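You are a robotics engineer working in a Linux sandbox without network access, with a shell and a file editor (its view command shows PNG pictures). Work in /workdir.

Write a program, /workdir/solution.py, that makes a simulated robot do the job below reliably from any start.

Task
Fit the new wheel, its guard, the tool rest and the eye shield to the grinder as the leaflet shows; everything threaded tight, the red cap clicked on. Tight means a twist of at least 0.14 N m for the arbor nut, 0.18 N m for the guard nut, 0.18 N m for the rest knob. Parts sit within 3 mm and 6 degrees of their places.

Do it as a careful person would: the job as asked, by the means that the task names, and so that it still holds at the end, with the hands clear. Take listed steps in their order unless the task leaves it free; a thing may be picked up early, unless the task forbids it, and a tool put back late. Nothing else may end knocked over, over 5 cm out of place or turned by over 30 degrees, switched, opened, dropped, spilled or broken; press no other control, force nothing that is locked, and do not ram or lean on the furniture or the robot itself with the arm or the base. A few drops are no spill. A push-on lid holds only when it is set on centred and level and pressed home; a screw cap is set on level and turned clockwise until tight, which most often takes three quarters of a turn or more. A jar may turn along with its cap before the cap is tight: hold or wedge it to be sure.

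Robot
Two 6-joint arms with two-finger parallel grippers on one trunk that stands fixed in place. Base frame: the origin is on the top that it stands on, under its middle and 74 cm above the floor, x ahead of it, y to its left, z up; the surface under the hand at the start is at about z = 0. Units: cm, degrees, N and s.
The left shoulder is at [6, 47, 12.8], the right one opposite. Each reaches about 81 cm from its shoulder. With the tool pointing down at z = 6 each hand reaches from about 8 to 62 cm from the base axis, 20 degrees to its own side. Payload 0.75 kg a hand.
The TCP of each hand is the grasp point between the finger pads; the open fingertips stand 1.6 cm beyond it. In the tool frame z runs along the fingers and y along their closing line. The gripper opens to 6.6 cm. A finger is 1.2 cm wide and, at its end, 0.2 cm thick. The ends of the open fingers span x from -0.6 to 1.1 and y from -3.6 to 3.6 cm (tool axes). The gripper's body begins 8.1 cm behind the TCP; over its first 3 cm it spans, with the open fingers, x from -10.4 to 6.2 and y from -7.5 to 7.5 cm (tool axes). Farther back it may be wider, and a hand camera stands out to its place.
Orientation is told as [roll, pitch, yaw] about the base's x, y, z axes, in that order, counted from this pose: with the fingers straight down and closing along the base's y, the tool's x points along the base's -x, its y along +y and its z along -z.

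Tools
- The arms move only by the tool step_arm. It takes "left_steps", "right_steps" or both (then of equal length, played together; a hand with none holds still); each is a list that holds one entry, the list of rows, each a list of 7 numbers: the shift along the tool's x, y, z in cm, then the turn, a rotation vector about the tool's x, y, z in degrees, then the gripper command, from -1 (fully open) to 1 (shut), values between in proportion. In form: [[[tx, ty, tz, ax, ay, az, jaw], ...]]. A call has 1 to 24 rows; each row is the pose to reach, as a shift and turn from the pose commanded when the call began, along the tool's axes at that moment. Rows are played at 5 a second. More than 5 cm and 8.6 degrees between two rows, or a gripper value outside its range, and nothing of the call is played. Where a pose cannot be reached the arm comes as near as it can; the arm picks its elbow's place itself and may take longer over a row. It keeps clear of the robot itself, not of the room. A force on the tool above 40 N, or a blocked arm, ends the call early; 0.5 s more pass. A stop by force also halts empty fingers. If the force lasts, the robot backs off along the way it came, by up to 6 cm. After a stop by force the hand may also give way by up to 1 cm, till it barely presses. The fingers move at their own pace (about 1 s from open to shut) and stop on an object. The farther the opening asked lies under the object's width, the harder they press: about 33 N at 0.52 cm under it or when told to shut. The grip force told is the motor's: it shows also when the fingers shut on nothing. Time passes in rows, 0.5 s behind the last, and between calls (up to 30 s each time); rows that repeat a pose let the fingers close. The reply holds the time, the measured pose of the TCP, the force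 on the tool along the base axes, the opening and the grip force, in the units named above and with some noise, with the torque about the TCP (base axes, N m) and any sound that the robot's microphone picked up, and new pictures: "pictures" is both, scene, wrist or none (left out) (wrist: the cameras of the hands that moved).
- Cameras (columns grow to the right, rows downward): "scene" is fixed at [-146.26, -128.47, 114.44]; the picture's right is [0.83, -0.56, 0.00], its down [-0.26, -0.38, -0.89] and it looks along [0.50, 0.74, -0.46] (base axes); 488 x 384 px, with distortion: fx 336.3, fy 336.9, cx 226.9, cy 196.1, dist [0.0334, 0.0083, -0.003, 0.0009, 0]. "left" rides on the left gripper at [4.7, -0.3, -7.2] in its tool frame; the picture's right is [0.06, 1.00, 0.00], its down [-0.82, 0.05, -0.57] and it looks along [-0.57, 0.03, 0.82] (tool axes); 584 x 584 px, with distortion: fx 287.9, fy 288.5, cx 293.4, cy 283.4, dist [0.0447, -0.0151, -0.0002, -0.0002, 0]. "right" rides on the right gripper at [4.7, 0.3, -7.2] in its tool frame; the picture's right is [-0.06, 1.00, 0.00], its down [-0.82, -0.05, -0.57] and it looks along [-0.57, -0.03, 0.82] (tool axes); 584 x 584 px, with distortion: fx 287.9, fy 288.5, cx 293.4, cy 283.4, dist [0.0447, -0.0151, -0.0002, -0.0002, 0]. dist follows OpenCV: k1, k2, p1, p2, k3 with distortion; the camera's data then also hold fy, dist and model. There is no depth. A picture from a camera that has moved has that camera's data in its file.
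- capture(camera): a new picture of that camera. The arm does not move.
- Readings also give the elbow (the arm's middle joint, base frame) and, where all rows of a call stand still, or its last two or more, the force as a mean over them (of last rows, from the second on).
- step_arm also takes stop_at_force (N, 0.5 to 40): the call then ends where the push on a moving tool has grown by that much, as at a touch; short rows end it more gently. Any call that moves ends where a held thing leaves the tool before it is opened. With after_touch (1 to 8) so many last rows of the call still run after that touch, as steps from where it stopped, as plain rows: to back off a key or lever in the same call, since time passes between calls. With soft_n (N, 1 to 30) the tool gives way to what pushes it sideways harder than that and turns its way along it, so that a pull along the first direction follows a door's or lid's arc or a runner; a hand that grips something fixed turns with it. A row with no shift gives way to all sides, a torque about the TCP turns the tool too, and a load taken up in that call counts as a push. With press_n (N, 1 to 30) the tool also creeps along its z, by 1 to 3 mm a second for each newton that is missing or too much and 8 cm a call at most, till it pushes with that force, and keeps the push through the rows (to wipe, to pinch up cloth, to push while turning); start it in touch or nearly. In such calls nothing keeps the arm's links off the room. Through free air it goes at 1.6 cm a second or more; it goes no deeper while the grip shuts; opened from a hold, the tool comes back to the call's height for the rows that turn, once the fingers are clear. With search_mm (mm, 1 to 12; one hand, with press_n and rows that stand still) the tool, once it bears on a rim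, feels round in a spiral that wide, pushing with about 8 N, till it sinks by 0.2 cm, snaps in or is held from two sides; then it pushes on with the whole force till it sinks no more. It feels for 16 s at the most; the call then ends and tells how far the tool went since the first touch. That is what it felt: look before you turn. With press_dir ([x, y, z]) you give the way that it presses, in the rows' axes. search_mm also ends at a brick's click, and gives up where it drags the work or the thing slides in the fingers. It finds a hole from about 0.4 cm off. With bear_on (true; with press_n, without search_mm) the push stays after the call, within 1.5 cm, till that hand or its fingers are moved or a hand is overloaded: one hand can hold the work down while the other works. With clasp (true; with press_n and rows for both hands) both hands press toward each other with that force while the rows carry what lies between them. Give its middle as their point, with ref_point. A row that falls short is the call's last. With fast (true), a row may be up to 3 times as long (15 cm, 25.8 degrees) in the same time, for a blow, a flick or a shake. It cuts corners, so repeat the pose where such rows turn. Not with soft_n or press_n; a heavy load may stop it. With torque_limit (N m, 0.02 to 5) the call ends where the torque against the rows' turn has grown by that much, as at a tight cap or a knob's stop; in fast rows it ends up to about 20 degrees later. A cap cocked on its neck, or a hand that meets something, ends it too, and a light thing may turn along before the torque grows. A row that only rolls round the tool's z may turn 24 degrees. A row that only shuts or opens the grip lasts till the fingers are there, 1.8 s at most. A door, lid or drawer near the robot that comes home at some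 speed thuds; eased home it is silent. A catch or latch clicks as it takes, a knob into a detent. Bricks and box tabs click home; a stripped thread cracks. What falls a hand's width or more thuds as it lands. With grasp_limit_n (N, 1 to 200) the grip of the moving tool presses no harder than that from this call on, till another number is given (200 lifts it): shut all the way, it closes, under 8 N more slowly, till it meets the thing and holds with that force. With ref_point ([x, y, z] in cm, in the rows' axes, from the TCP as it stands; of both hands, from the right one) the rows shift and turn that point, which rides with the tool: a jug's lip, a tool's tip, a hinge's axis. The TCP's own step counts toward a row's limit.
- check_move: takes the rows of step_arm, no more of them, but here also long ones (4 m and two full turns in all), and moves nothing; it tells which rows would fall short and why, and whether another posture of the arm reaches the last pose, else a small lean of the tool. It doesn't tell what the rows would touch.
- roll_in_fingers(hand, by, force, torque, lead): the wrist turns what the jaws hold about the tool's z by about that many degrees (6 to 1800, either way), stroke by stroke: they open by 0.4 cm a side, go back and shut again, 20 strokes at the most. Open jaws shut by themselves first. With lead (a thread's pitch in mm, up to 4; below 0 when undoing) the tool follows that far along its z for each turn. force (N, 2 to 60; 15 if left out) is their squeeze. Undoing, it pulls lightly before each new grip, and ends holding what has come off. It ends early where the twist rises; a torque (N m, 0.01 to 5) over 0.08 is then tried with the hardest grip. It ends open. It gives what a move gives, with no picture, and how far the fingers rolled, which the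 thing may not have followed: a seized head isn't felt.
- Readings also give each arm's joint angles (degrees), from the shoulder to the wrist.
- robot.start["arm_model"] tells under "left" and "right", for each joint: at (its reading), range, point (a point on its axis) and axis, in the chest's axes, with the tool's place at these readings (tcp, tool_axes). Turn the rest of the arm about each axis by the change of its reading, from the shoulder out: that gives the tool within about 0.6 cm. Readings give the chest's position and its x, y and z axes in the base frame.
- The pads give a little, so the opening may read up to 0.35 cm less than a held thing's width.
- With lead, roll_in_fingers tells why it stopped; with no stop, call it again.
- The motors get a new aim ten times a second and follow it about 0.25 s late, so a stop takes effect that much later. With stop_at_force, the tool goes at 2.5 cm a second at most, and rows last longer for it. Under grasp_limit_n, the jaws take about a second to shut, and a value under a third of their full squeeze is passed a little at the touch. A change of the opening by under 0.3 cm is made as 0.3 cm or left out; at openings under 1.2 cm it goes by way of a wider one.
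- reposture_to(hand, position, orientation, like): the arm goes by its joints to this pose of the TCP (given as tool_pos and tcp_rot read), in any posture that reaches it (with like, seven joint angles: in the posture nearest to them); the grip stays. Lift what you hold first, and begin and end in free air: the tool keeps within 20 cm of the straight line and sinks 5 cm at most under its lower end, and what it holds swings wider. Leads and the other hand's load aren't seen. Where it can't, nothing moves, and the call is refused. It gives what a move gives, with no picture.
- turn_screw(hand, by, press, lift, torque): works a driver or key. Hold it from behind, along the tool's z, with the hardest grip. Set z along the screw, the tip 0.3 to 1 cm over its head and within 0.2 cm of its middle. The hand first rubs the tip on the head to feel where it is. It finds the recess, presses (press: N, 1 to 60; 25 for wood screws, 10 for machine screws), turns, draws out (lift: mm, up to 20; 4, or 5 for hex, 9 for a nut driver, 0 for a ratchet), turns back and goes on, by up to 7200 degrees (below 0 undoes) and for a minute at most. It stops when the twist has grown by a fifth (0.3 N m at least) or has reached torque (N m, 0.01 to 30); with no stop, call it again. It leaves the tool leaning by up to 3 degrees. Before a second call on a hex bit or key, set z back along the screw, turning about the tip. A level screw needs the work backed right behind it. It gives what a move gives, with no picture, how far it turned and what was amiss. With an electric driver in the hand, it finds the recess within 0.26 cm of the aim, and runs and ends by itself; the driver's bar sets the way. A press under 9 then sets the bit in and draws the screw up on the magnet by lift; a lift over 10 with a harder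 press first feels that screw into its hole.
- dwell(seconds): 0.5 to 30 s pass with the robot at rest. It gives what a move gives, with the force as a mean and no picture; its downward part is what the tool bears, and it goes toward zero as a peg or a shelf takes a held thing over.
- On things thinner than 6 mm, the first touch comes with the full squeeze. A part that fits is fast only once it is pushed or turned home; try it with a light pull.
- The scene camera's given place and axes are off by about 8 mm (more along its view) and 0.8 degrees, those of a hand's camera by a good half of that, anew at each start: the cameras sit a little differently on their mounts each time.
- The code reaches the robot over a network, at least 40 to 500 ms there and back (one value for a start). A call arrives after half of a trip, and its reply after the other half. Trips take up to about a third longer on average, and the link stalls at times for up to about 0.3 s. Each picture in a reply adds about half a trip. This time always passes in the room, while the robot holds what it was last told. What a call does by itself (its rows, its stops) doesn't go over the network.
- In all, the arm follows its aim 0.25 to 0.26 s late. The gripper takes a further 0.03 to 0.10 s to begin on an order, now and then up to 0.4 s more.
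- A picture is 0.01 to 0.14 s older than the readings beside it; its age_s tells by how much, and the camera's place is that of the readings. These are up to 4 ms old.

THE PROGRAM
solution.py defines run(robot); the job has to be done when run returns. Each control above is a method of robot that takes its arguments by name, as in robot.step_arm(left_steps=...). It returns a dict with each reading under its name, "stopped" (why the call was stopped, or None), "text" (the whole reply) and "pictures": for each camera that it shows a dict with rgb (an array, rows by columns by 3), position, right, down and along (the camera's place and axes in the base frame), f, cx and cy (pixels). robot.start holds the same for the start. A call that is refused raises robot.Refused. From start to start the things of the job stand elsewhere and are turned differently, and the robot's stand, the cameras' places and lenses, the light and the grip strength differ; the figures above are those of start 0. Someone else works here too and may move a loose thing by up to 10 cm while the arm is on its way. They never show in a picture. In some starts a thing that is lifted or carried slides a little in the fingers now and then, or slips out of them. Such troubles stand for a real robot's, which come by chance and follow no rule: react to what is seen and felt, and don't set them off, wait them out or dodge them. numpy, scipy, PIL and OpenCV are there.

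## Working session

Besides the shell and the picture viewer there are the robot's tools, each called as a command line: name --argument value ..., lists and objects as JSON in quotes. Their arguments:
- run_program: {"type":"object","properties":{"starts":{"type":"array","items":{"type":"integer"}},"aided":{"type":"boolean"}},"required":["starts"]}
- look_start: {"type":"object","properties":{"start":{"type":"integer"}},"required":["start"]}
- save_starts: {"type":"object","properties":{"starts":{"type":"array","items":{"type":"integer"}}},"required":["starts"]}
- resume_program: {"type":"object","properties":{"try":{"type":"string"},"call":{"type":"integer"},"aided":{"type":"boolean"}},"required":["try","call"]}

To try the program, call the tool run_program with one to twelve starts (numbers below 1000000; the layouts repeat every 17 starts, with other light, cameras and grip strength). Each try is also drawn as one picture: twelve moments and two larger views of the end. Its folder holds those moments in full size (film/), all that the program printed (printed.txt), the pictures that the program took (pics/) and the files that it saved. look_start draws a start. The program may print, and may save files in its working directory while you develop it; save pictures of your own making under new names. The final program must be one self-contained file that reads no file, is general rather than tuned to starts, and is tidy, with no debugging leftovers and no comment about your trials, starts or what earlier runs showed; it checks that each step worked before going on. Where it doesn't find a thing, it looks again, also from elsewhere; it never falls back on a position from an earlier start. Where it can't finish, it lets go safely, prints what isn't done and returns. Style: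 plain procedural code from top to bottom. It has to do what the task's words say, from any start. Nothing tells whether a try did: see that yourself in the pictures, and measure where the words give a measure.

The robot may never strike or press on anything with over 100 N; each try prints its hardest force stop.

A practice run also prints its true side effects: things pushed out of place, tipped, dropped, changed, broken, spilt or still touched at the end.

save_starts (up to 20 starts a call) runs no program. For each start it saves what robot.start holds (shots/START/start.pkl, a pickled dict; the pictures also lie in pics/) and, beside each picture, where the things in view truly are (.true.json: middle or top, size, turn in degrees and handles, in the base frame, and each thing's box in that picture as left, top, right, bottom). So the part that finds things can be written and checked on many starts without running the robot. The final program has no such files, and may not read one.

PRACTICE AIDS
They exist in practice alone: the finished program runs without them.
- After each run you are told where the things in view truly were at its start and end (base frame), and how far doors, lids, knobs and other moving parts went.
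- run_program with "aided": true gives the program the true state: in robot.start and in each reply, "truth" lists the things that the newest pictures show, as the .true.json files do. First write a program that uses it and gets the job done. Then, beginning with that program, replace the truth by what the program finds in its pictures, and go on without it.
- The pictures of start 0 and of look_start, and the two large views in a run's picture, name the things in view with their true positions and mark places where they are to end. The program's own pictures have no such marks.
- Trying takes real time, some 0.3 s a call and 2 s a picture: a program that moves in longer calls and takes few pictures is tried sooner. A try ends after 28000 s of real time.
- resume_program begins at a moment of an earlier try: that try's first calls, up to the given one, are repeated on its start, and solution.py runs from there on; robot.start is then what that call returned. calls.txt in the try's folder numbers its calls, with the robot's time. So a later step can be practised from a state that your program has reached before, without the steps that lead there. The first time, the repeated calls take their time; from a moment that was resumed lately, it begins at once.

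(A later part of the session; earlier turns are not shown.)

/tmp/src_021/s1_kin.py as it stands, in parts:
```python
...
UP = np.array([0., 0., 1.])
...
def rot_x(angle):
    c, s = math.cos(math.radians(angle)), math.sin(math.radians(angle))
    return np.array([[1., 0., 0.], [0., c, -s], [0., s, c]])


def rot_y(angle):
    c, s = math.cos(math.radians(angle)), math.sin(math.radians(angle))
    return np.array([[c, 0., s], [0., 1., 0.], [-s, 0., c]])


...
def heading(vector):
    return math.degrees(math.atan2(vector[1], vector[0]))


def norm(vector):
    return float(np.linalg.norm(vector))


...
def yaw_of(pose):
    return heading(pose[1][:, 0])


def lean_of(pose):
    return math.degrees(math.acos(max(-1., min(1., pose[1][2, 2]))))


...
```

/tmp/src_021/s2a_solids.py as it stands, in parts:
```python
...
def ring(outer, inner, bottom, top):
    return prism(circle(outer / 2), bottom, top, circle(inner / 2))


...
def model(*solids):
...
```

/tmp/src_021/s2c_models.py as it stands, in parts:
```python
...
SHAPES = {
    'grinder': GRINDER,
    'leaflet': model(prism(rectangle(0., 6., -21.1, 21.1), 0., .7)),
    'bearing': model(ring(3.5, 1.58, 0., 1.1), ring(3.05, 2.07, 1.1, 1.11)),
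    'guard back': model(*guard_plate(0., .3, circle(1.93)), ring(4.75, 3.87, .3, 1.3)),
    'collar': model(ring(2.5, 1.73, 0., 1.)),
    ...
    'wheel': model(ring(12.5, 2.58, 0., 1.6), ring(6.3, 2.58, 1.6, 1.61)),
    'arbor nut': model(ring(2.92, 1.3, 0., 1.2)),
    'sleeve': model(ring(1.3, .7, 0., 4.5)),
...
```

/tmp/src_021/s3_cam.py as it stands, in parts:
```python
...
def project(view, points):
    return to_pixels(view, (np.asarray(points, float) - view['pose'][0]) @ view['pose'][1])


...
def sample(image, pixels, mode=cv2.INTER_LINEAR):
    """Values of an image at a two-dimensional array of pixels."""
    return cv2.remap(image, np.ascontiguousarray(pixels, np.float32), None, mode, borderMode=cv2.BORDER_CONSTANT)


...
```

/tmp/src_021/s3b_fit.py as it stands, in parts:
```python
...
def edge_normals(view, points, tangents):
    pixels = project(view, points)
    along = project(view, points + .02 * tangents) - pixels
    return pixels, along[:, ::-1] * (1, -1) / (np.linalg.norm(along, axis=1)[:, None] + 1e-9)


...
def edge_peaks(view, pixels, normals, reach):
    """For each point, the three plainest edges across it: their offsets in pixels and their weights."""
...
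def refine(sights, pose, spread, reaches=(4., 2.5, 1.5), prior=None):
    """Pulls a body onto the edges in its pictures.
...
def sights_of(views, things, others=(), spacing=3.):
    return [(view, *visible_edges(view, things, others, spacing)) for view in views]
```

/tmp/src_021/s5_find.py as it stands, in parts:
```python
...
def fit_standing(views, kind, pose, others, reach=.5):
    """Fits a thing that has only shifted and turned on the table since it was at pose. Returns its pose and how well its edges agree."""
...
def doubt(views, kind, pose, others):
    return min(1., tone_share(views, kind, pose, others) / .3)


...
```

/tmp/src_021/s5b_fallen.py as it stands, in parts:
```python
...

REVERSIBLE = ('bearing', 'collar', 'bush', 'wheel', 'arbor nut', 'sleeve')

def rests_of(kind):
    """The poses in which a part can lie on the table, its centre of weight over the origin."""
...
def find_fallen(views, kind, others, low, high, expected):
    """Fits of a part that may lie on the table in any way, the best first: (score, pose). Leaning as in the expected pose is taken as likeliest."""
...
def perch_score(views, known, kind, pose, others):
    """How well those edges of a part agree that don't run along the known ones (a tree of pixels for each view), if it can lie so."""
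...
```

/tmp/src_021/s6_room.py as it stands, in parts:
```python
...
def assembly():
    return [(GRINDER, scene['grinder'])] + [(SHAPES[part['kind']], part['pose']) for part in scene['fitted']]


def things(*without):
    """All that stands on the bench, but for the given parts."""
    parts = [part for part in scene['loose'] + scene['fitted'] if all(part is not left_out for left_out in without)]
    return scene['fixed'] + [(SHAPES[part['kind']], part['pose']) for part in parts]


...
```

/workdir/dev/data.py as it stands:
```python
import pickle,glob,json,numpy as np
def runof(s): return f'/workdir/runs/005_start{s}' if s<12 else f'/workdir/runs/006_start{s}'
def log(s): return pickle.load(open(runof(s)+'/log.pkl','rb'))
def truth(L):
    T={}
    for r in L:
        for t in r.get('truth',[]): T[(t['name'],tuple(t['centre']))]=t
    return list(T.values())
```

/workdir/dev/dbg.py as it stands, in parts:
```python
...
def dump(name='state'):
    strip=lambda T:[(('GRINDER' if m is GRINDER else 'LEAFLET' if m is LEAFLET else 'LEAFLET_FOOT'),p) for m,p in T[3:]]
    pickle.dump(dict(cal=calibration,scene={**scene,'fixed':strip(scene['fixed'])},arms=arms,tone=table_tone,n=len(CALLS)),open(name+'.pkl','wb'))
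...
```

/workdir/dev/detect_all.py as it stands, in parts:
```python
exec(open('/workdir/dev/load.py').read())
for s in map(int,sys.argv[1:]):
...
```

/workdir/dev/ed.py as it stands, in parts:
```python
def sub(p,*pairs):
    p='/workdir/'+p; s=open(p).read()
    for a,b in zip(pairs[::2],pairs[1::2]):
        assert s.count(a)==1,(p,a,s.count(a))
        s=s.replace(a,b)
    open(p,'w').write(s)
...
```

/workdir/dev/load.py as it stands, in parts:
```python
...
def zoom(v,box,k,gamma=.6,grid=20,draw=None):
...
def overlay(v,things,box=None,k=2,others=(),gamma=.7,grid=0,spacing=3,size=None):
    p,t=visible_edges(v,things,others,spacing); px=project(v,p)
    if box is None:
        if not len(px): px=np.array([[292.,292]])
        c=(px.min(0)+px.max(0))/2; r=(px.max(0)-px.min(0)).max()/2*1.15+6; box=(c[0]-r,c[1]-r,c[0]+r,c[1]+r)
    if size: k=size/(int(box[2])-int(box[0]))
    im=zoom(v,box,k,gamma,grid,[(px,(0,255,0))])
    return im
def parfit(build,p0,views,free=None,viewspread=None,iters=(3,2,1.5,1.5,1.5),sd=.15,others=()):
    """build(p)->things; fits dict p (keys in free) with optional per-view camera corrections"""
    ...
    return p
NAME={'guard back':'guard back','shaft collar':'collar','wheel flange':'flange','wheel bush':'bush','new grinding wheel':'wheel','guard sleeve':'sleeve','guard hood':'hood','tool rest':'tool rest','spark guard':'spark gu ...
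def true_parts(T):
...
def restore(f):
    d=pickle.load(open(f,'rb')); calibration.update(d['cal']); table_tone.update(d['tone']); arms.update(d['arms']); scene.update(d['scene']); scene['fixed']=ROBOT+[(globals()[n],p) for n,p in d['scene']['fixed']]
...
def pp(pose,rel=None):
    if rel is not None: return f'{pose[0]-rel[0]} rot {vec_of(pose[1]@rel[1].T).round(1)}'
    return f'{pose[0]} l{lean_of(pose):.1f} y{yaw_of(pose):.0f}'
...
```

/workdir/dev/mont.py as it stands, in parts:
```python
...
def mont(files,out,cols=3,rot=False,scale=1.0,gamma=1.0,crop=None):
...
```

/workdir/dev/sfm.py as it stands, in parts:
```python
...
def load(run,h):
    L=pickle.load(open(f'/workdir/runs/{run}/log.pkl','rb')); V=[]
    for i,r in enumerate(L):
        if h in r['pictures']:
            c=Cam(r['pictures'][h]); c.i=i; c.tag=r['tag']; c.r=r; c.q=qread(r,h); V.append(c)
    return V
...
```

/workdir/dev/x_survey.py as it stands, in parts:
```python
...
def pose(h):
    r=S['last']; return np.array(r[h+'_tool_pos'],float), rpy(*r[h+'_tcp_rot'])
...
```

View /tmp/m.png

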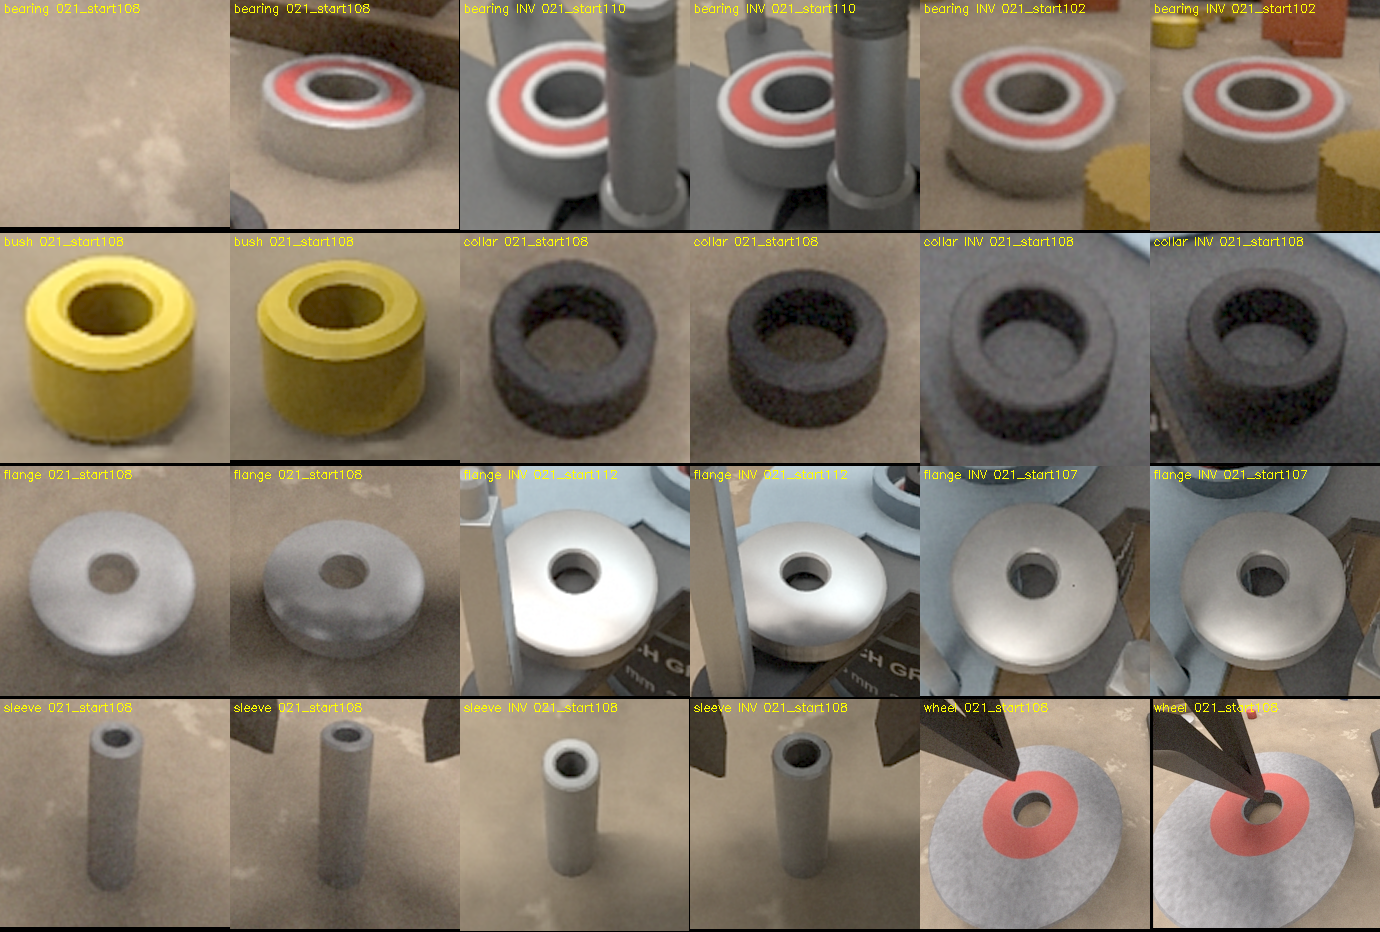

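```bash
cd /workdir; cat > /tmp/v3.py <<'E'
exec(open('/workdir/dev/load.py').read())
import re
rows={}
for o in sorted(glob.glob('runs/0[12]*/out.txt'),reverse=True):
    for l in open(o):
        m=re.match(r'(\d+)\s+close ([\d.]+) .* t(\d+)$',l.strip())
        if not m or float(m[2])<.5: continue
        g=o[:-7]+f'pick{int(m[1]):03d}.pkl'
        if not os.path.exists(g) or 15<int(m[3])<165: continue
        d=pickle.load(open(g,'rb'))
        if d['kind'] in ('bearing','collar','bush','sleeve','flange','wheel','arbor nut') and lean_of(d['pose'])<15: rows.setdefault((d['kind'],int(m[3])>160),[]).append(g)
print({k:len(v) for k,v in rows.items()}); pickle.dump(rows,open('/tmp/rows.pkl','wb'))
ims=[]
for kind in ('sleeve','flange','collar','bearing'):
  for inv in (False,True):
    L=rows.get((kind,inv),[]); L=L[::max(1,len(L)//8)][:8]
    for i in range(8):
        if i>=len(L): ims.append(np.zeros((170,170,3),np.uint8)); continue
        d=pickle.load(open(L[i],'rb')); v=d['views'][0]; S=SHAPES[kind]; c=project(v,d['pose'][0]+d['pose'][1]@(0,0,S['high'][2])); k=290/norm(v['pose'][0]-d['pose'][0]-S['high'][2]*UP)*{'sleeve':.9,'flange':1.3,'collar':1.5,'bearing':1.5}[kind]
        im=zoom(v,(c[0]-k,c[1]-k,c[0]+k,c[1]+k),170/(int(c[0]+k)-int(c[0]-k)),.6,0)[::-1,::-1].copy()[:170,:170]; cv2.putText(im,('INV ' if inv else '')+L[i][5:17],(3,12),0,.4,(0,255,255),1); ims.append(im)
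mont(ims,'/tmp/m.png',8)
E
python /tmp/v3.py
```

```text
{('bearing', False): 71, ('collar', False): 78, ('flange', False): 146, ('flange', True): 4, ('bush', False): 70, ('wheel', False): 32, ('arbor nut', False): 62, ('sleeve', False): 177, ('bearing', True): 3, ('collar', True): 1, ('sleeve', True): 2, ('arbor nut', True): 2}
```

View /tmp/m.png

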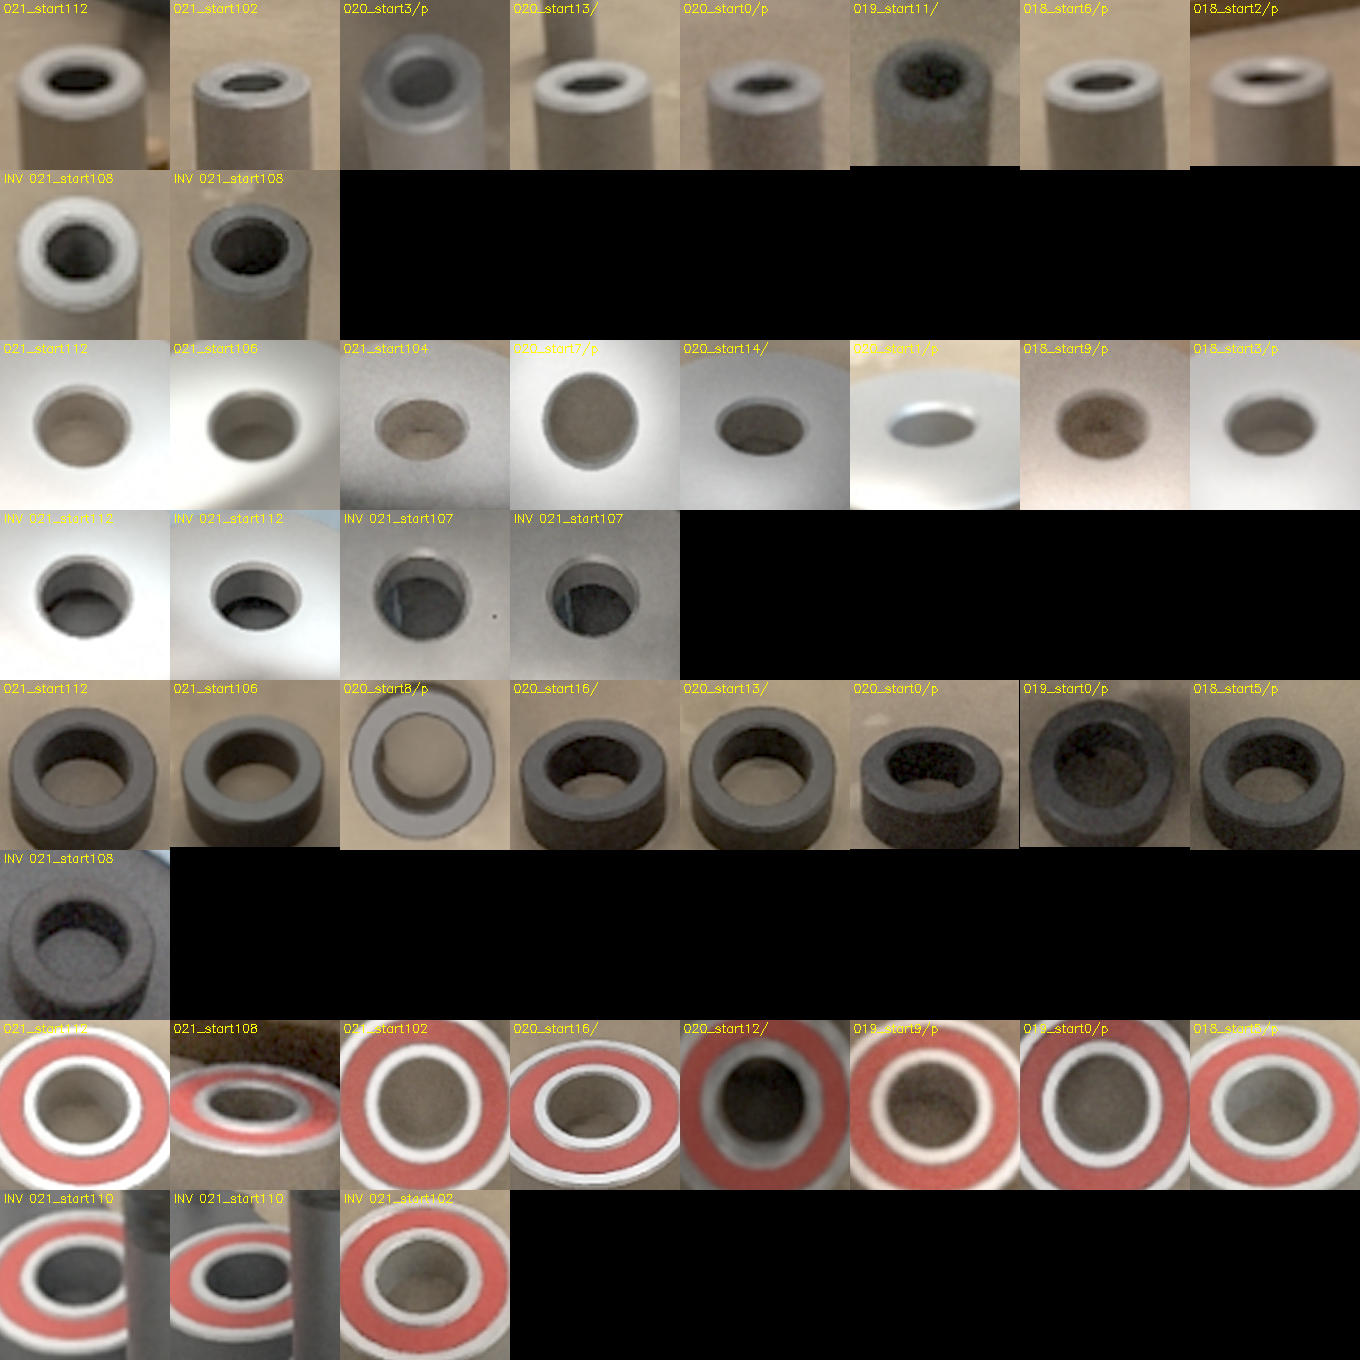

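```bash
cd /workdir; cat > /tmp/v4.py <<'E'
exec(open('/workdir/dev/load.py').read())
ims=[]
for r in ('021_start107','021_start112','021_start108','021_start104','020_start1'):
    n=0
    for g in sorted(glob.glob(f'runs/{r}/aim*.pkl')):
        d=pickle.load(open(g,'rb'))
        if d['kind']=='flange' and len(d['views'])>1 and d['pose'][0][2]>18.5:
            v=d['views'][1]
            c=project(v,d['pose'][0]+.4*UP); k=290/norm(v['pose'][0]-d['pose'][0])*2.9
            im=zoom(v,(c[0]-k,c[1]-k*.6,c[0]+k,c[1]+k*.6),340/(int(c[0]+k)-int(c[0]-k)),.7,0)[::-1,::-1].copy(); cv2.putText(im,g[14:],(3,12),0,.4,(0,255,255),1); n+=1
            if n<=3: ims.append(im)
mont(ims,'/tmp/m.png',4)
E
python /tmp/v4.py; grep -E 'seen' runs/021_start112/out.txt | sed -n 4,7p | cut -c1-150
```

```text
154 seen 0.67 [ 0.05 -0.04  0.06] rot [-0.2  0.1 -0. ] true [40.3, 3.0] z13.9 y159 t180
191 seen 0.77 [0.02 0.   0.03] rot [-0.2 -0.4  0. ] true [40.3, 3.0] z14.7 y162 t0
214 seen 0.6 [ 0.02  0.08 -0.04] rot [ 0.4 -0.3 -0. ] true [40.3, 3.1] z14.7 y-89 t0
335 seen 0.85 [-0.02 -0.   -0.01] rot [ 0.1 -0.2 -0. ] true [48.3, 3.0] z12.8 y25 t0
```

View /tmp/m.png

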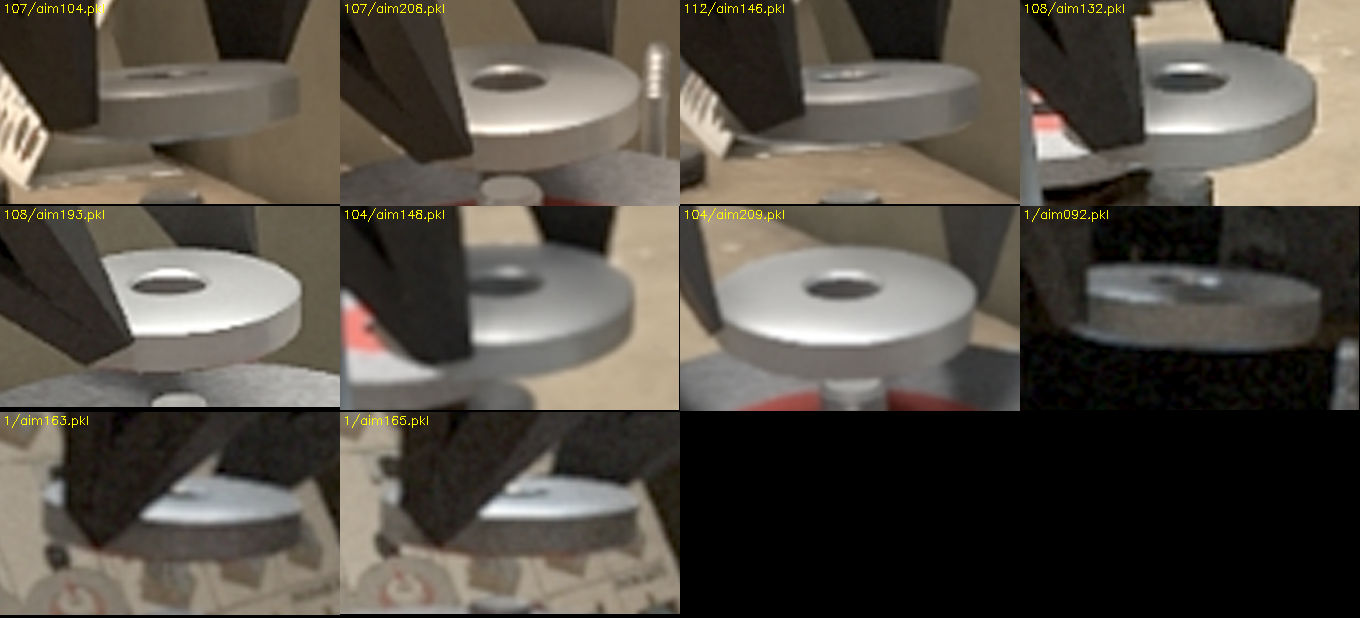

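```bash
cd /workdir; grep -n "^def \|^[A-Z]" src/s2a_solids.py; sed -n '/^def prism/,/^def corners_of/p' src/s2a_solids.py; cat > /tmp/v5.py <<'E'
exec(open('/workdir/dev/load.py').read())
def nut(p): return model(ring(p['D'],p['d'],p['h'],p['H']),ring(p['b'],p['d'],0.,p['h']))
ims=[]
for g in ('pick242','pick243','aim251'):
    d=pickle.load(open(f'runs/021_start107/{g}.pkl','rb')); V=d['views']
    b=lambda p:[(nut(p),(np.array([p['x'],p['y'],p['z']+p['H']]),rot_x(180.)))]
    p=dict(D=2.92,d=1.3,h=.18,H=1.2,b=1.9,x=d['pose'][0][0],y=d['pose'][0][1],z=d['pose'][0][2])
    p=parfit(b,p,V,['x','y','b','h','D','d']+(['z'] if g[0]=='a' else []),iters=(5,4,3,2,1.5,1.5))
    for v in V: ims.append(overlay(v,b(p),size=330,gamma=.55))
for r,g in (('108','pick206'),('108','pick207'),('107','pick221'),('107','pick222'),('108','aim215')):
    d=pickle.load(open(f'runs/021_start{r}/{g}.pkl','rb')); V=d['views']
    b=lambda p:[(nut(p),(np.array([p['x'],p['y'],p['z']]),np.eye(3)))]
    p=dict(D=2.92,d=1.3,h=.18,H=1.2,b=1.9,x=d['pose'][0][0],y=d['pose'][0][1],z=d['pose'][0][2])
    p=parfit(b,p,V,['x','y','h','D','d']+(['z'] if g[0]=='a' else []),iters=(5,4,3,2,1.5,1.5))
    ims.append(overlay(V[-1],b(p),size=330,gamma=.55))
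mont(ims[:8],'/tmp/m.png',4,rot=True)
E
python /tmp/v5.py
```

```text
6:EDGE_STEP, FIELD_STEP, FIELD_REACH = .1, .08, 4.
9:def circle(radius, x=0., y=0., first=0., last=360.):
15:def rectangle(x0, x1, y0, y1):
19:def turned(outline, angle):
23:def lug(angle, root, root_width, tip, tip_radius):
28:def prism(outline, bottom, top, *holes, seen=True, rounded=False):
36:def ring(outer, inner, bottom, top):
40:def cuts_prism(solid, points, ends):
60:def prism_edges(solid):
80:def model(*solids):
91:def corners_of(*solids):
95:def weight_centre(shape):
102:def hidden_by(things, points, eye):
112:def outline_field(solid):
122:def distance_to(things, points):
def prism(outline, bottom, top, *holes, seen=True, rounded=False):
    """Unseen prisms hide things and get in the way, but their edges are not looked for; rounded ones show no upper edge."""
    loops = [np.asarray(loop, float) for loop in (outline,) + holes]
    loops = [loop if (cv2.contourArea(loop.astype(np.float32), True) > 0) == (i == 0) else loop[::-1] for i, loop in enumerate(loops)]
    return {'loops': loops, 'start': np.vstack(loops), 'end': np.vstack([np.roll(loop, -1, 0) for loop in loops]),
            'low': np.r_[loops[0].min(0), bottom], 'high': np.r_[loops[0].max(0), top], 'seen': seen, 'rounded': rounded}


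def ring(outer, inner, bottom, top):
    return prism(circle(outer / 2), bottom, top, circle(inner / 2))


def cuts_prism(solid, points, ends):
    """Which of the lines from points to ends pass through the prism."""
    way = ends - points
    rise = np.where(np.abs(way[:, 2]) < 1e-6, 1e-6, way[:, 2])
    at_bottom, at_top = np.clip((solid['low'][2] - points[:, 2]) / rise, 0, 1), np.clip((solid['high'][2] - points[:, 2]) / rise, 0, 1)
    a, b = points[:, :2] + at_bottom[:, None] * way[:, :2], points[:, :2] + at_top[:, None] * way[:, :2]
    cut = (at_bottom != at_top) & (np.maximum(a, b) > solid['low'][:2]).all(1) & (np.minimum(a, b) < solid['high'][:2]).all(1)
    if cut.any():
        a, u = a[cut], (b - a)[cut] + (1e-6, 1.3e-6)
        across = np.c_[-u[:, 1], u[:, 0]]
        own = (across * a).sum(1)[:, None]
        side_start, side_end = across @ solid['start'].T - own, across @ solid['end'].T - own
        line, edge = np.nonzero((side_start > 0) != (side_end > 0))
        share = side_start[line, edge] / (side_start[line, edge] - side_end[line, edge])
        crossing = solid['start'][edge] + share[:, None] * (solid['end'] - solid['start'])[edge]
        along = ((crossing - a[line]) * u[line]).sum(1) / (u[line] ** 2).sum(1)
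        cut[cut] = (np.bincount(line, (along > 0) & (along < 1), len(a)) > 0) | (np.bincount(line, along > 0, len(a)) % 2 == 1)
    return cut


def prism_edges(solid):
    """Rows of point, tangent, the normals of the two faces that meet there, and whether they meet smoothly."""
    rows, bottom, top = [], solid['low'][2], solid['high'][2]
    heights = np.linspace(bottom, top, 2 * max(1, round((top - bottom) / EDGE_STEP + .01)) + 1)[1::2]
    for loop in solid['loops']:
        sides = np.c_[np.roll(loop, -1, 0) - loop, np.zeros(len(loop))]
        lengths = np.linalg.norm(sides, axis=1)
        tangents = sides / lengths[:, None]
        normals = np.cross(tangents, UP)
        run = np.r_[0, np.cumsum(lengths)]
        spots = np.linspace(0, run[-1], 2 * max(12, round(run[-1] / EDGE_STEP + .01)) + 1)[1::2] - 1e-3
        side = np.searchsorted(run, spots) - 1
        flat = loop[side] + tangents[side, :2] * (spots - run[side])[:, None]
        for height, face in ((bottom, -UP), (top, UP))[:1 if solid['rounded'] else 2]:
            rows.append(np.c_[flat, np.full(len(flat), height), tangents[side], normals[side], np.tile(face, (len(flat), 1)), np.zeros(len(flat))])
        for corner, normal, before in zip(loop, normals, np.roll(normals, 1, 0)):
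            rows.append(np.c_[np.tile(corner, (len(heights), 1)), heights, np.tile(np.r_[UP, normal, before, normal @ before > .85], (len(heights), 1))])
    return np.vstack(rows)


def model(*solids):
    edges = [np.zeros((0, 13))]
    for solid in solids:
        if solid['seen']:
            rows = prism_edges(solid)
            beside = rows[:, :3] + .02 * (rows[:, 6:9] + rows[:, 9:12] * (1, 1, -1))
            edges.append(rows[~np.any([cuts_prism(other, beside, beside + 1e-4) for other in solids], 0)])
    return {'solids': solids, 'edges': np.vstack(edges),
            'low': np.min([solid['low'] for solid in solids], 0), 'high': np.max([solid['high'] for solid in solids], 0)}


def corners_of(*solids):
agree 0.638 x=11.06 y=-8.46 b=1.89 h=0.15 D=2.93 d=1.35
agree 0.593 x=11.04 y=-8.49 b=1.86 h=0.19 D=2.95 d=1.38
agree 0.55 x=35.70 y=3.33 b=1.90 h=0.19 D=2.98 d=1.27 z=19.47
agree 0.772 x=17.99 y=4.52 h=0.18 D=2.90 d=1.20
agree 0.701 x=17.98 y=4.52 h=0.17 D=2.89 d=1.20
agree 0.846 x=24.21 y=-5.91 h=0.21 D=2.97 d=1.25
agree 0.81 x=24.19 y=-5.93 h=0.21 D=2.97 d=1.26
agree 0.609 x=35.74 y=3.32 h=0.10 D=2.93 d=1.26 z=19.57
```

View /tmp/m.png

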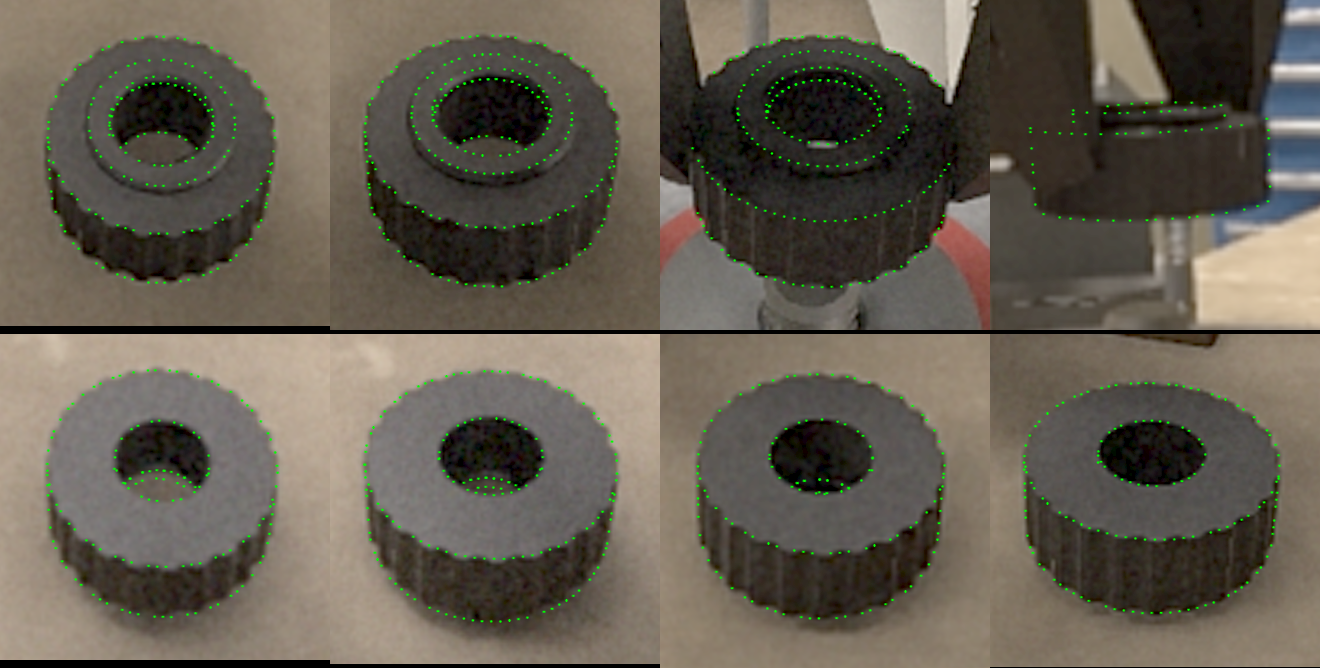

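```bash
cd /workdir; cat > /tmp/e.py <<'E'
exec(open('dev/ed.py').read())
sub('src/s2c_models.py',"'arbor nut': model(ring(2.92, 1.3, 0., 1.2)),","'arbor nut': model(ring(2.94, 1.25, .19, 1.2), ring(1.9, 1.25, 0., .19)),")
sub('src/s5b_fallen.py',"REVERSIBLE = ('bearing', 'collar', 'bush', 'wheel', 'arbor nut', 'sleeve')","REVERSIBLE = ('bearing', 'collar', 'flange', 'bush', 'wheel', 'sleeve')")
E
python /tmp/e.py; cat > /tmp/t14.py <<'E'
exec(open('/workdir/dev/load.py').read())
F=[]
for o in sorted(glob.glob('runs/0[12]*/out.txt')):
    for l in open(o):
        if ' search arbor nut' in l: F.append((o[:-7],int(l.split()[0]),l.strip().split('true')[-1]))
for r,n,t in F[int(sys.argv[1])::2]:
    try: d=pickle.load(open(f'{r}search{n:03d}.pkl','rb')); restore(f'{r}scene{n:03d}.pkl')
    except Exception as e: print(r,n,e); continue
    if d['spot'][2]>11 and d['spot'][2]<18: continue
    c=d['found'][0][1][0][:2]
    f=find_fallen(d['views'],'arbor nut',things(),c-7,c+7,(np.zeros(3),rot_x(90.)@rot_y(55.)))
    print(r[5:],n,t,[(round(float(s),2),round(lean_of(p)),round(yaw_of(p))) for s,p in f[:4]],flush=True)
E
export OMP_NUM_THREADS=1; (python /tmp/t14.py 0 >/tmp/o0 & python /tmp/t14.py 1 > /tmp/o1; wait); sort /tmp/o0 /tmp/o1; python - <<'E'
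exec(open('/workdir/dev/load.py').read())
print([(round(lean_of(r)),r[0]) for r in rests_of('arbor nut')],[(round(lean_of(r)),r[0]) for r in rests_of('flange')],[(round(lean_of(r)),r[0]) for r in rests_of('guard nut')])
E
```

```text
019_start1/ 159  [15.2, -28.9] z-0.5 y-15 t90 [(0.74, 91, 147), (0.61, 88, 14), (0.38, 0, 0), (0.33, 174, 0)]
019_start1/ 163  [15.2, -28.9] z-0.5 y-15 t90 [(0.71, 89, 168), (0.68, 90, 169), (0.62, 90, -15), (0.59, 90, 30)]
019_start1/ 180  [12.2, -17.9] z0.0 y-28 t180 [(0.76, 0, 0), (0.68, 180, 0), (0.46, 75, 149), (0.46, 95, -150)]
019_start1/ 184  [12.2, -17.9] z0.0 y-28 t180 [(0.72, 0, 0), (0.65, 180, 0), (0.42, 86, 46), (0.41, 86, -11)]
019_start10/ 187  [23.5, -12.0] z0.0 y114 t180 [(0.81, 0, 0), (0.67, 178, 0), (0.44, 94, 36), (0.39, 86, -68)]
019_start10/ 190  [23.5, -12.0] z0.0 y114 t180 [(0.71, 0, 0), (0.67, 180, 0), (0.41, 88, -78), (0.38, 90, -15)]
019_start2/ 306  [58.3, 8.1] z-0.5 y-36 t90 [(0.7, 89, 163), (0.65, 90, -38), (0.44, 166, 0), (0.38, 0, 0)]
019_start2/ 311  [58.3, 8.1] z-0.5 y-36 t90 [(0.79, 90, -37), (0.7, 90, 147), (0.36, 178, 0), (0.35, 0, 0)]
019_start5/ 237  [(0.27, 0, 0), (0.15, 0, 0), (0.02, 79, -43), (0.0, 95, 20)]
019_start5/ 240  [(0.36, 0, 0), (0.12, 0, 0), (0.02, 0, 0)]
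019_start6/ 318  [22.2, -0.2] z0.0 y-125 t0 [(0.85, 0, 0), (0.65, 179, 0), (0.45, 77, -158)]
019_start6/ 322  [22.2, -0.2] z0.0 y-125 t0 [(0.83, 0, 0), (0.59, 179, 0)]
019_start9/ 125  [45.2, -0.9] z0.0 y-172 t0 [(0.86, 0, 0), (0.67, 179, 0), (0.44, 101, 39)]
019_start9/ 130  [45.2, -0.9] z0.0 y-172 t0 [(0.85, 0, 0), (0.65, 179, 0), (0.19, 0, 0)]
021_start107/ 232  [10.7, -8.8] z0.0 y54 t180 [(0.8, 0, 0), (0.72, 179, 0), (0.51, 79, -93), (0.47, 80, -81)]
021_start107/ 237  [10.7, -8.8] z0.0 y54 t180 [(0.77, 0, 0), (0.65, 179, 0), (0.41, 91, -10), (0.37, 92, 136)]
runs/018_start1/ 211 [Errno 2] No such file or directory: 'runs/018_start1/scene211.pkl'
runs/018_start1/ 228 [Errno 2] No such file or directory: 'runs/018_start1/scene228.pkl'
runs/018_start1/ 231 [Errno 2] No such file or directory: 'runs/018_start1/scene231.pkl'
runs/018_start1/ 234 [Errno 2] No such file or directory: 'runs/018_start1/scene234.pkl'
runs/018_start1/ 238 [Errno 2] No such file or directory: 'runs/018_start1/scene238.pkl'
runs/018_start1/ 241 [Errno 2] No such file or directory: 'runs/018_start1/scene241.pkl'
runs/018_start1/ 247 [Errno 2] No such file or directory: 'runs/018_start1/scene247.pkl'
runs/018_start1/ 250 [Errno 2] No such file or directory: 'runs/018_start1/scene250.pkl'
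runs/018_start1/ 254 [Errno 2] No such file or directory: 'runs/018_start1/scene254.pkl'
runs/018_start1/ 258 [Errno 2] No such file or directory: 'runs/018_start1/scene258.pkl'
runs/018_start1/ 262 [Errno 2] No such file or directory: 'runs/018_start1/scene262.pkl'
runs/018_start1/ 266 [Errno 2] No such file or directory: 'runs/018_start1/scene266.pkl'
runs/018_start6/ 169 [Errno 2] No such file or directory: 'runs/018_start6/scene169.pkl'
[(180, array([-0. , -0. ,  1.2])), (0, array([0., 0., 0.])), (90, array([-0.66,  0.  ,  1.46]))] [(0, array([ 0., -0.,  0.])), (90, array([-0.34, -0.  ,  2.19]))] [(180, array([-0. , -0. ,  1.6])), (0, array([0., 0., 0.])), (49, array([-0.8 , -0.  ,  0.49])), (90, array([-1.05, -0.  ,  1.28]))]Traceback (most recent call last):
  File "/tmp/t14.py", line 10, in <module>
    c=d['found'][0][1][0][:2]
      ~~~~~~~~~~^^^
IndexError: list index out of range
```

```bash
cd /workdir; cat > /tmp/t15.py <<'E'
exec(open('/workdir/dev/load.py').read())
def boss(views,pose):
    """pose upright; contrast along the near side of the boss if it were upside down"""
    out=[]
    for v in views:
        a=heading(v['pose'][0]-pose[0]); ang=np.radians(a+np.arange(-70,71,7.)); d=np.c_[np.cos(ang),np.sin(ang),0*ang]; t=np.cross(UP,d)
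        best=[]
        for z in (1.2,1.01):
            px,nr=edge_normals(v,pose[0]+.95*d+z*UP,t); off,w=edge_peaks(v,px,nr,2.)
            best.append((w*np.exp(-.5*(off/1.2)**2)).max(1).mean())
        # profile
        rs=np.arange(.7,1.4,.05); P=pose[0]+rs[:,None,None]*d+1.1*UP; g=sample(v['rgb'],project(v,P)).astype(float).mean((1,2))
        dip=min(np.maximum.accumulate(g)[k]/g[k] for k in [0]) ; lo=np.minimum(np.maximum.accumulate(g),np.maximum.accumulate(g[::-1])[::-1])
        out.append((*best,(1-g/lo).max(),norm(v['pose'][0]-pose[0])))
    return np.array(out)
for r,n in (('019_start1',180),('019_start1',184),('019_start10',187),('019_start10',190),('021_start107',232),('021_start107',237),('019_start6',318),('019_start6',322),('019_start9',125),('019_start9',130)):
    d=pickle.load(open(f'runs/{r}/search{n:03d}.pkl','rb')); restore(f'runs/{r}/scene{n:03d}.pkl'); p=d['found'][0][1]; o=[]
    for v in d['views']:
        q=fit_standing([v],'arbor nut',p,things(),.4)[0]; o.append(boss([v],q)[0])
    print(r,n,*o)
rows=pickle.load(open('/tmp/rows.pkl','rb'))
for inv in (True,False):
    O=[]
    for g in rows['arbor nut',inv]:
        d=pickle.load(open(g,'rb')); q=fit_standing(d['views'],'arbor nut',d['pose'],[],.3)[0]; O.append(boss(d['views'],q)[0])
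    O=np.array(O); print(inv,len(O),O.min(0),np.median(O,0),np.percentile(O,90,0),O.max(0))
E
python /tmp/t15.py
```

```text
019_start1 180 [ 0.19  0.27  0.06 31.  ] [ 0.45  0.63  0.12 30.82] [ 0.43  0.59  0.12 31.03]
019_start1 184 [ 0.43  0.58  0.24 17.65] [ 0.73  0.62  0.35 17.69] [ 0.64  0.64  0.31 17.71]
019_start10 187 [ 0.45  0.55  0.1  32.56] [ 0.4   0.5   0.12 30.68] [ 0.38  0.4   0.13 29.49]
019_start10 190 [ 0.87  0.48  0.36 17.53] [ 0.57  0.66  0.28 17.64] [ 0.7   0.61  0.32 17.66]
021_start107 232 [ 0.62  0.78  0.28 29.16] [ 0.68  0.84  0.35 29.62] [ 0.13  0.19  0.   35.6 ]
021_start107 237 [ 0.68  0.63  0.39 17.59] [ 0.89  0.56  0.5  17.64] [ 0.68  0.56  0.26 17.83]
019_start6 318 [ 0.05  0.05  0.   32.54] [ 0.05  0.06  0.   32.09] [ 0.03  0.03  0.   30.72]
019_start6 322 [ 0.07  0.06  0.   17.66] [ 0.03  0.04  0.01 17.66] [ 0.03  0.03  0.   22.68]
019_start9 125 [ 0.09  0.06  0.   33.15] [ 0.05  0.06  0.   28.03] [ 0.1   0.12  0.   38.47]
019_start9 130 [ 0.05  0.05  0.01 22.67] [ 0.21  0.22  0.01 22.5 ] [ 0.17  0.24  0.02 30.87]
True 2 [ 0.76  0.44  0.4  12.07] [ 0.78  0.49  0.44 13.79] [ 0.8   0.53  0.46 15.17] [ 0.8   0.54  0.47 15.52]
False 62 [ 0.02  0.02  0.   10.71] [ 0.11  0.11  0.01 13.59] [ 0.26  0.24  0.03 15.97] [ 0.4   0.39  0.09 16.25]
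```

```bash
cd /workdir; cat > /tmp/t16.py <<'E'
exec(open('/workdir/dev/load.py').read())
F=[]
for o in sorted(glob.glob('runs/021*/out.txt')):
    L=list(open(o))
    for i,l in enumerate(L):
        if ' search ' in l:
            n=int(l.split()[0]); d=pickle.load(open(f'{o[:-7]}search{n:03d}.pkl','rb'))
            if d['expected'][0][2]>11 and norm(d['expected'][0]-d['spot'])<1e-6 and lean_of(d['expected'])<.01: F.append((o[:-7],n,l.strip().split('true')[-1]))
for r,n,t in F[int(sys.argv[1])::2]:
    if '108' in r and n>470: continue
    d=pickle.load(open(f'{r}search{n:03d}.pkl','rb')); restore(f'{r}scene{n:03d}.pkl'); kind=d['kind']; views=d['views']; seat=d['expected']; others=things()
    known = [KDTree(project(view, points)) for view, points, _ in sights_of(views, assembly(), [], 2.)]
    pose,ag,_=refine(sights_of(views,[(SHAPES[kind],seat)],others,1.5),seat,[.03,.03,.08,.3,.3,0],(2.,1.5))
    S=sights_of(views,[(SHAPES[kind],pose)],others,2.); new=[(v,p[m],tg[m]) for (v,p,tg),k in zip(S,known) for m in [k.query(project(v,p))[0]>2.]]
    print(r[9:],n,kind,seat[0],'true',t,'| found',[(round(float(s),2),pp(p)) for s,p in d['found'][:1]],'| seat ag',round(ag,2),'new',round(refine(new,pose,np.full(6,.01),(1.5,))[1],2),[len(x[1]) for x in new],[len(x[1]) for x in S],'perch',round(perch_score(views,known,kind,pose,others),2),'doubt',round(doubt(views,kind,pose,others),2),flush=True)
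E
export OMP_NUM_THREADS=1; (python /tmp/t16.py 0 >/tmp/o0 & python /tmp/t16.py 1 > /tmp/o1; wait); sort /tmp/o0 /tmp/o1 | sed -e "s/'//g" -e 's/  */ /g'
```

```text
start102/ 137 flange [39.55 -1.83 14. ] true [37.8, -7.1] z12.8 y-63 t0 | found [(0.75, [37.05 -6.9 12.95] l1.2 y-0)] | seat ag 0.4 new 0.12 [42, 31, 35] [106, 104, 105] perch 0.06 doubt 0.97
start102/ 590 guard nut [36.14 -9.18 17.7 ] true [36.2, -7.8] z17.6 y-13 t0 | found [(0.84, [35.47 -7.69 17.73] l1.2 y0)] | seat ag 0.28 new 0.22 [65, 50, 63] [111, 60, 76] perch 0.22 doubt 1.0
start104/ 33 bearing [34.83 3.15 11.9 ] true [35.3, 3.0] z11.8 y179 t0 | found [(0.57, [34.85 3.15 11.97] l0.5 y-0)] | seat ag 0.93 new 0.93 [37, 32, 38] [82, 80, 83] perch 0.46 doubt 1.0
start104/ 466 guard nut [31.41 10.49 17.7 ] true [31.9, 10.3] z18.2 y90 t0 | found [(0.91, [31.41 10.51 18.32] l0.3 y-0)] | seat ag 0.39 new 0.43 [60, 41, 48] [104, 51, 57] perch 0.43 doubt 1.0
start104/ 52 guard back [34.83 3.15 12.6 ] true [37.1, 3.0] z12.5 y-90 t0 | found [(0.77, [34.8 3.16 12.58] l0.2 y0)] | seat ag 0.73 new 0.73 [302, 290, 332] [550, 488, 559] perch 0.7 doubt 1.0
start106/ 125 flange [40.39 -1.78 14. ] true [40.3, -2.0] z13.9 y93 t0 | found [(0.42, [40.4 -1.75 14.06] l0.3 y-0)] | seat ag 0.68 new 0.65 [33, 40, 38] [108, 102, 105] perch 0.34 doubt 1.0
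start106/ 83 collar [40.39 -1.78 13. ] true [37.4, -4.9] z12.8 y126 t0 | found [(0.75, [37.5 -4.68 12.88] l1.5 y0)] | seat ag 0.5 new 0.4 [16, 15, 18] [54, 50, 53] perch 0.15 doubt 1.0
start107/ 134 bush [35.48 3.4 14.8 ] true [40.5, 4.9] z12.8 y-88 t0 | found [(0.89, [40.65 5.29 12.89] l1.2 y0)] | seat ag 0.21 new 0.17 [51, 49, 49] [69, 68, 67] perch 0.0 doubt 0.02
start107/ 173 wheel [35.48 3.4 14.8 ] true [35.3, 2.9] z14.7 y-48 t0 | found [(0.83, [35.46 3.34 14.71] l0.2 y0)] | seat ag 0.75 new 0.78 [248, 255, 268] [396, 399, 384] perch 0.78 doubt 1.0
start107/ 93 flange [35.48 3.4 14. ] true [31.3, 7.1] z12.5 y-57 t173 | found [(0.77, [31.51 7.58 12.91] l6.5 y-0)] | seat ag 0.38 new 0.14 [34, 39, 32] [107, 111, 104] perch 0.05 doubt 0.67
start108/ 448 guard nut [43.55 2.9 17.7 ] true [43.4, 3.0] z18.2 y62 t0 | found [(0.93, [43.53 2.91 18.29] l0.3 y0)] | seat ag 0.51 new 0.46 [54, 48, 50] [69, 58, 62] perch 0.46 doubt 1.0
start108/ 468 guard nut [43.55 2.9 17.7 ] true [43.4, 3.0] z18.2 y55 t0 | found [(0.94, [43.54 2.91 18.29] l0.3 y0)] | seat ag 0.49 new 0.47 [58, 48, 52] [68, 58, 62] perch 0.47 doubt 1.0
start108/ 97 collar [35.45 2.87 13. ] true [28.7, 1.3] z12.5 y-67 t180 | found [(0.76, [28.86 1.14 12.62] l1.2 y-0)] | seat ag 0.5 new 0.35 [11, 16, 18] [53, 51, 53] perch 0.12 doubt 1.0
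start110/ 34 bearing [40.84 -2.32 11.9 ] true [38.7, 0.6] z12.5 y144 t180 | found [(0.83, [39.27 0.31 12.59] l0.8 y-0)] | seat ag 0.41 new 0.24 [28, 27, 24] [83, 75, 81] perch 0.08 doubt 1.0
start110/ 75 guard back [40.84 -2.32 12.6 ] true | found [(0.76, [40.54 -2.08 18.36] l0.1 y-5)] | seat ag 0.25 new 0.19 [288, 292, 269] [530, 525, 469] perch 0.16 doubt 1.0
start111/ 80 collar [34.44 2.87 13. ] true [35.4, 3.0] z12.9 y-150 t0 | found [(0.31, [34.13 2.84 13.25] l1.0 y-0)] | seat ag 0.61 new 0.72 [15, 14, 16] [55, 55, 53] perch 0.23 doubt 1.0
start112/ 134 flange [40.12 2.79 14. ] true [35.2, 7.8] z12.4 y-152 t174 | found [(0.76, [35.12 7.6 12.87] l5.8 y-0)] | seat ag 0.4 new 0.09 [35, 34, 26] [108, 104, 104] perch 0.03 doubt 0.69
start112/ 171 bush [40.12 2.79 14.8 ] true [33.6, 7.0] z12.5 y-172 t0 | found [(0.85, [33.46 6.79 12.61] l0.2 y0)] | seat ag 0.21 new 0.14 [46, 47, 46] [68, 66, 66] perch -0.0 doubt 0.0
start112/ 235 flange [40.12 2.79 16.4 ] true [40.2, 3.2] z16.0 y96 t35 | found [(0.51, [40.17 2.88 16.59] l2.5 y-0)] | seat ag 0.45 new 0.43 [106, 87, 89] [115, 113, 111] perch 0.43 doubt 1.0
start112/ 255 arbor nut [40.12 2.79 17.2 ] true [39.1, 7.1] z16.3 y97 t0 | found [(0.84, [38.94 6.86 16.43] l0.7 y-0)] | seat ag 0.25 new 0.2 [68, 61, 62] [95, 87, 90] perch 0.2 doubt 1.0
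start112/ 37 bearing [40.12 2.79 11.9 ] true [36.1, 4.0] z12.5 y148 t0 | found [(0.88, [35.92 3.76 12.61] l0.7 y0)] | seat ag 0.43 new 0.14 [28, 26, 23] [81, 82, 81] perch -0.01 doubt 1.0
start112/ 96 collar [40.12 2.79 13. ] true [37.2, 8.6] z12.8 y108 t0 | found [(0.7, [37.02 8.42 12.87] l1.9 y0)] | seat ag 0.5 new 0.39 [14, 17, 14] [54, 52, 52] perch 0.13 doubt 1.0
```

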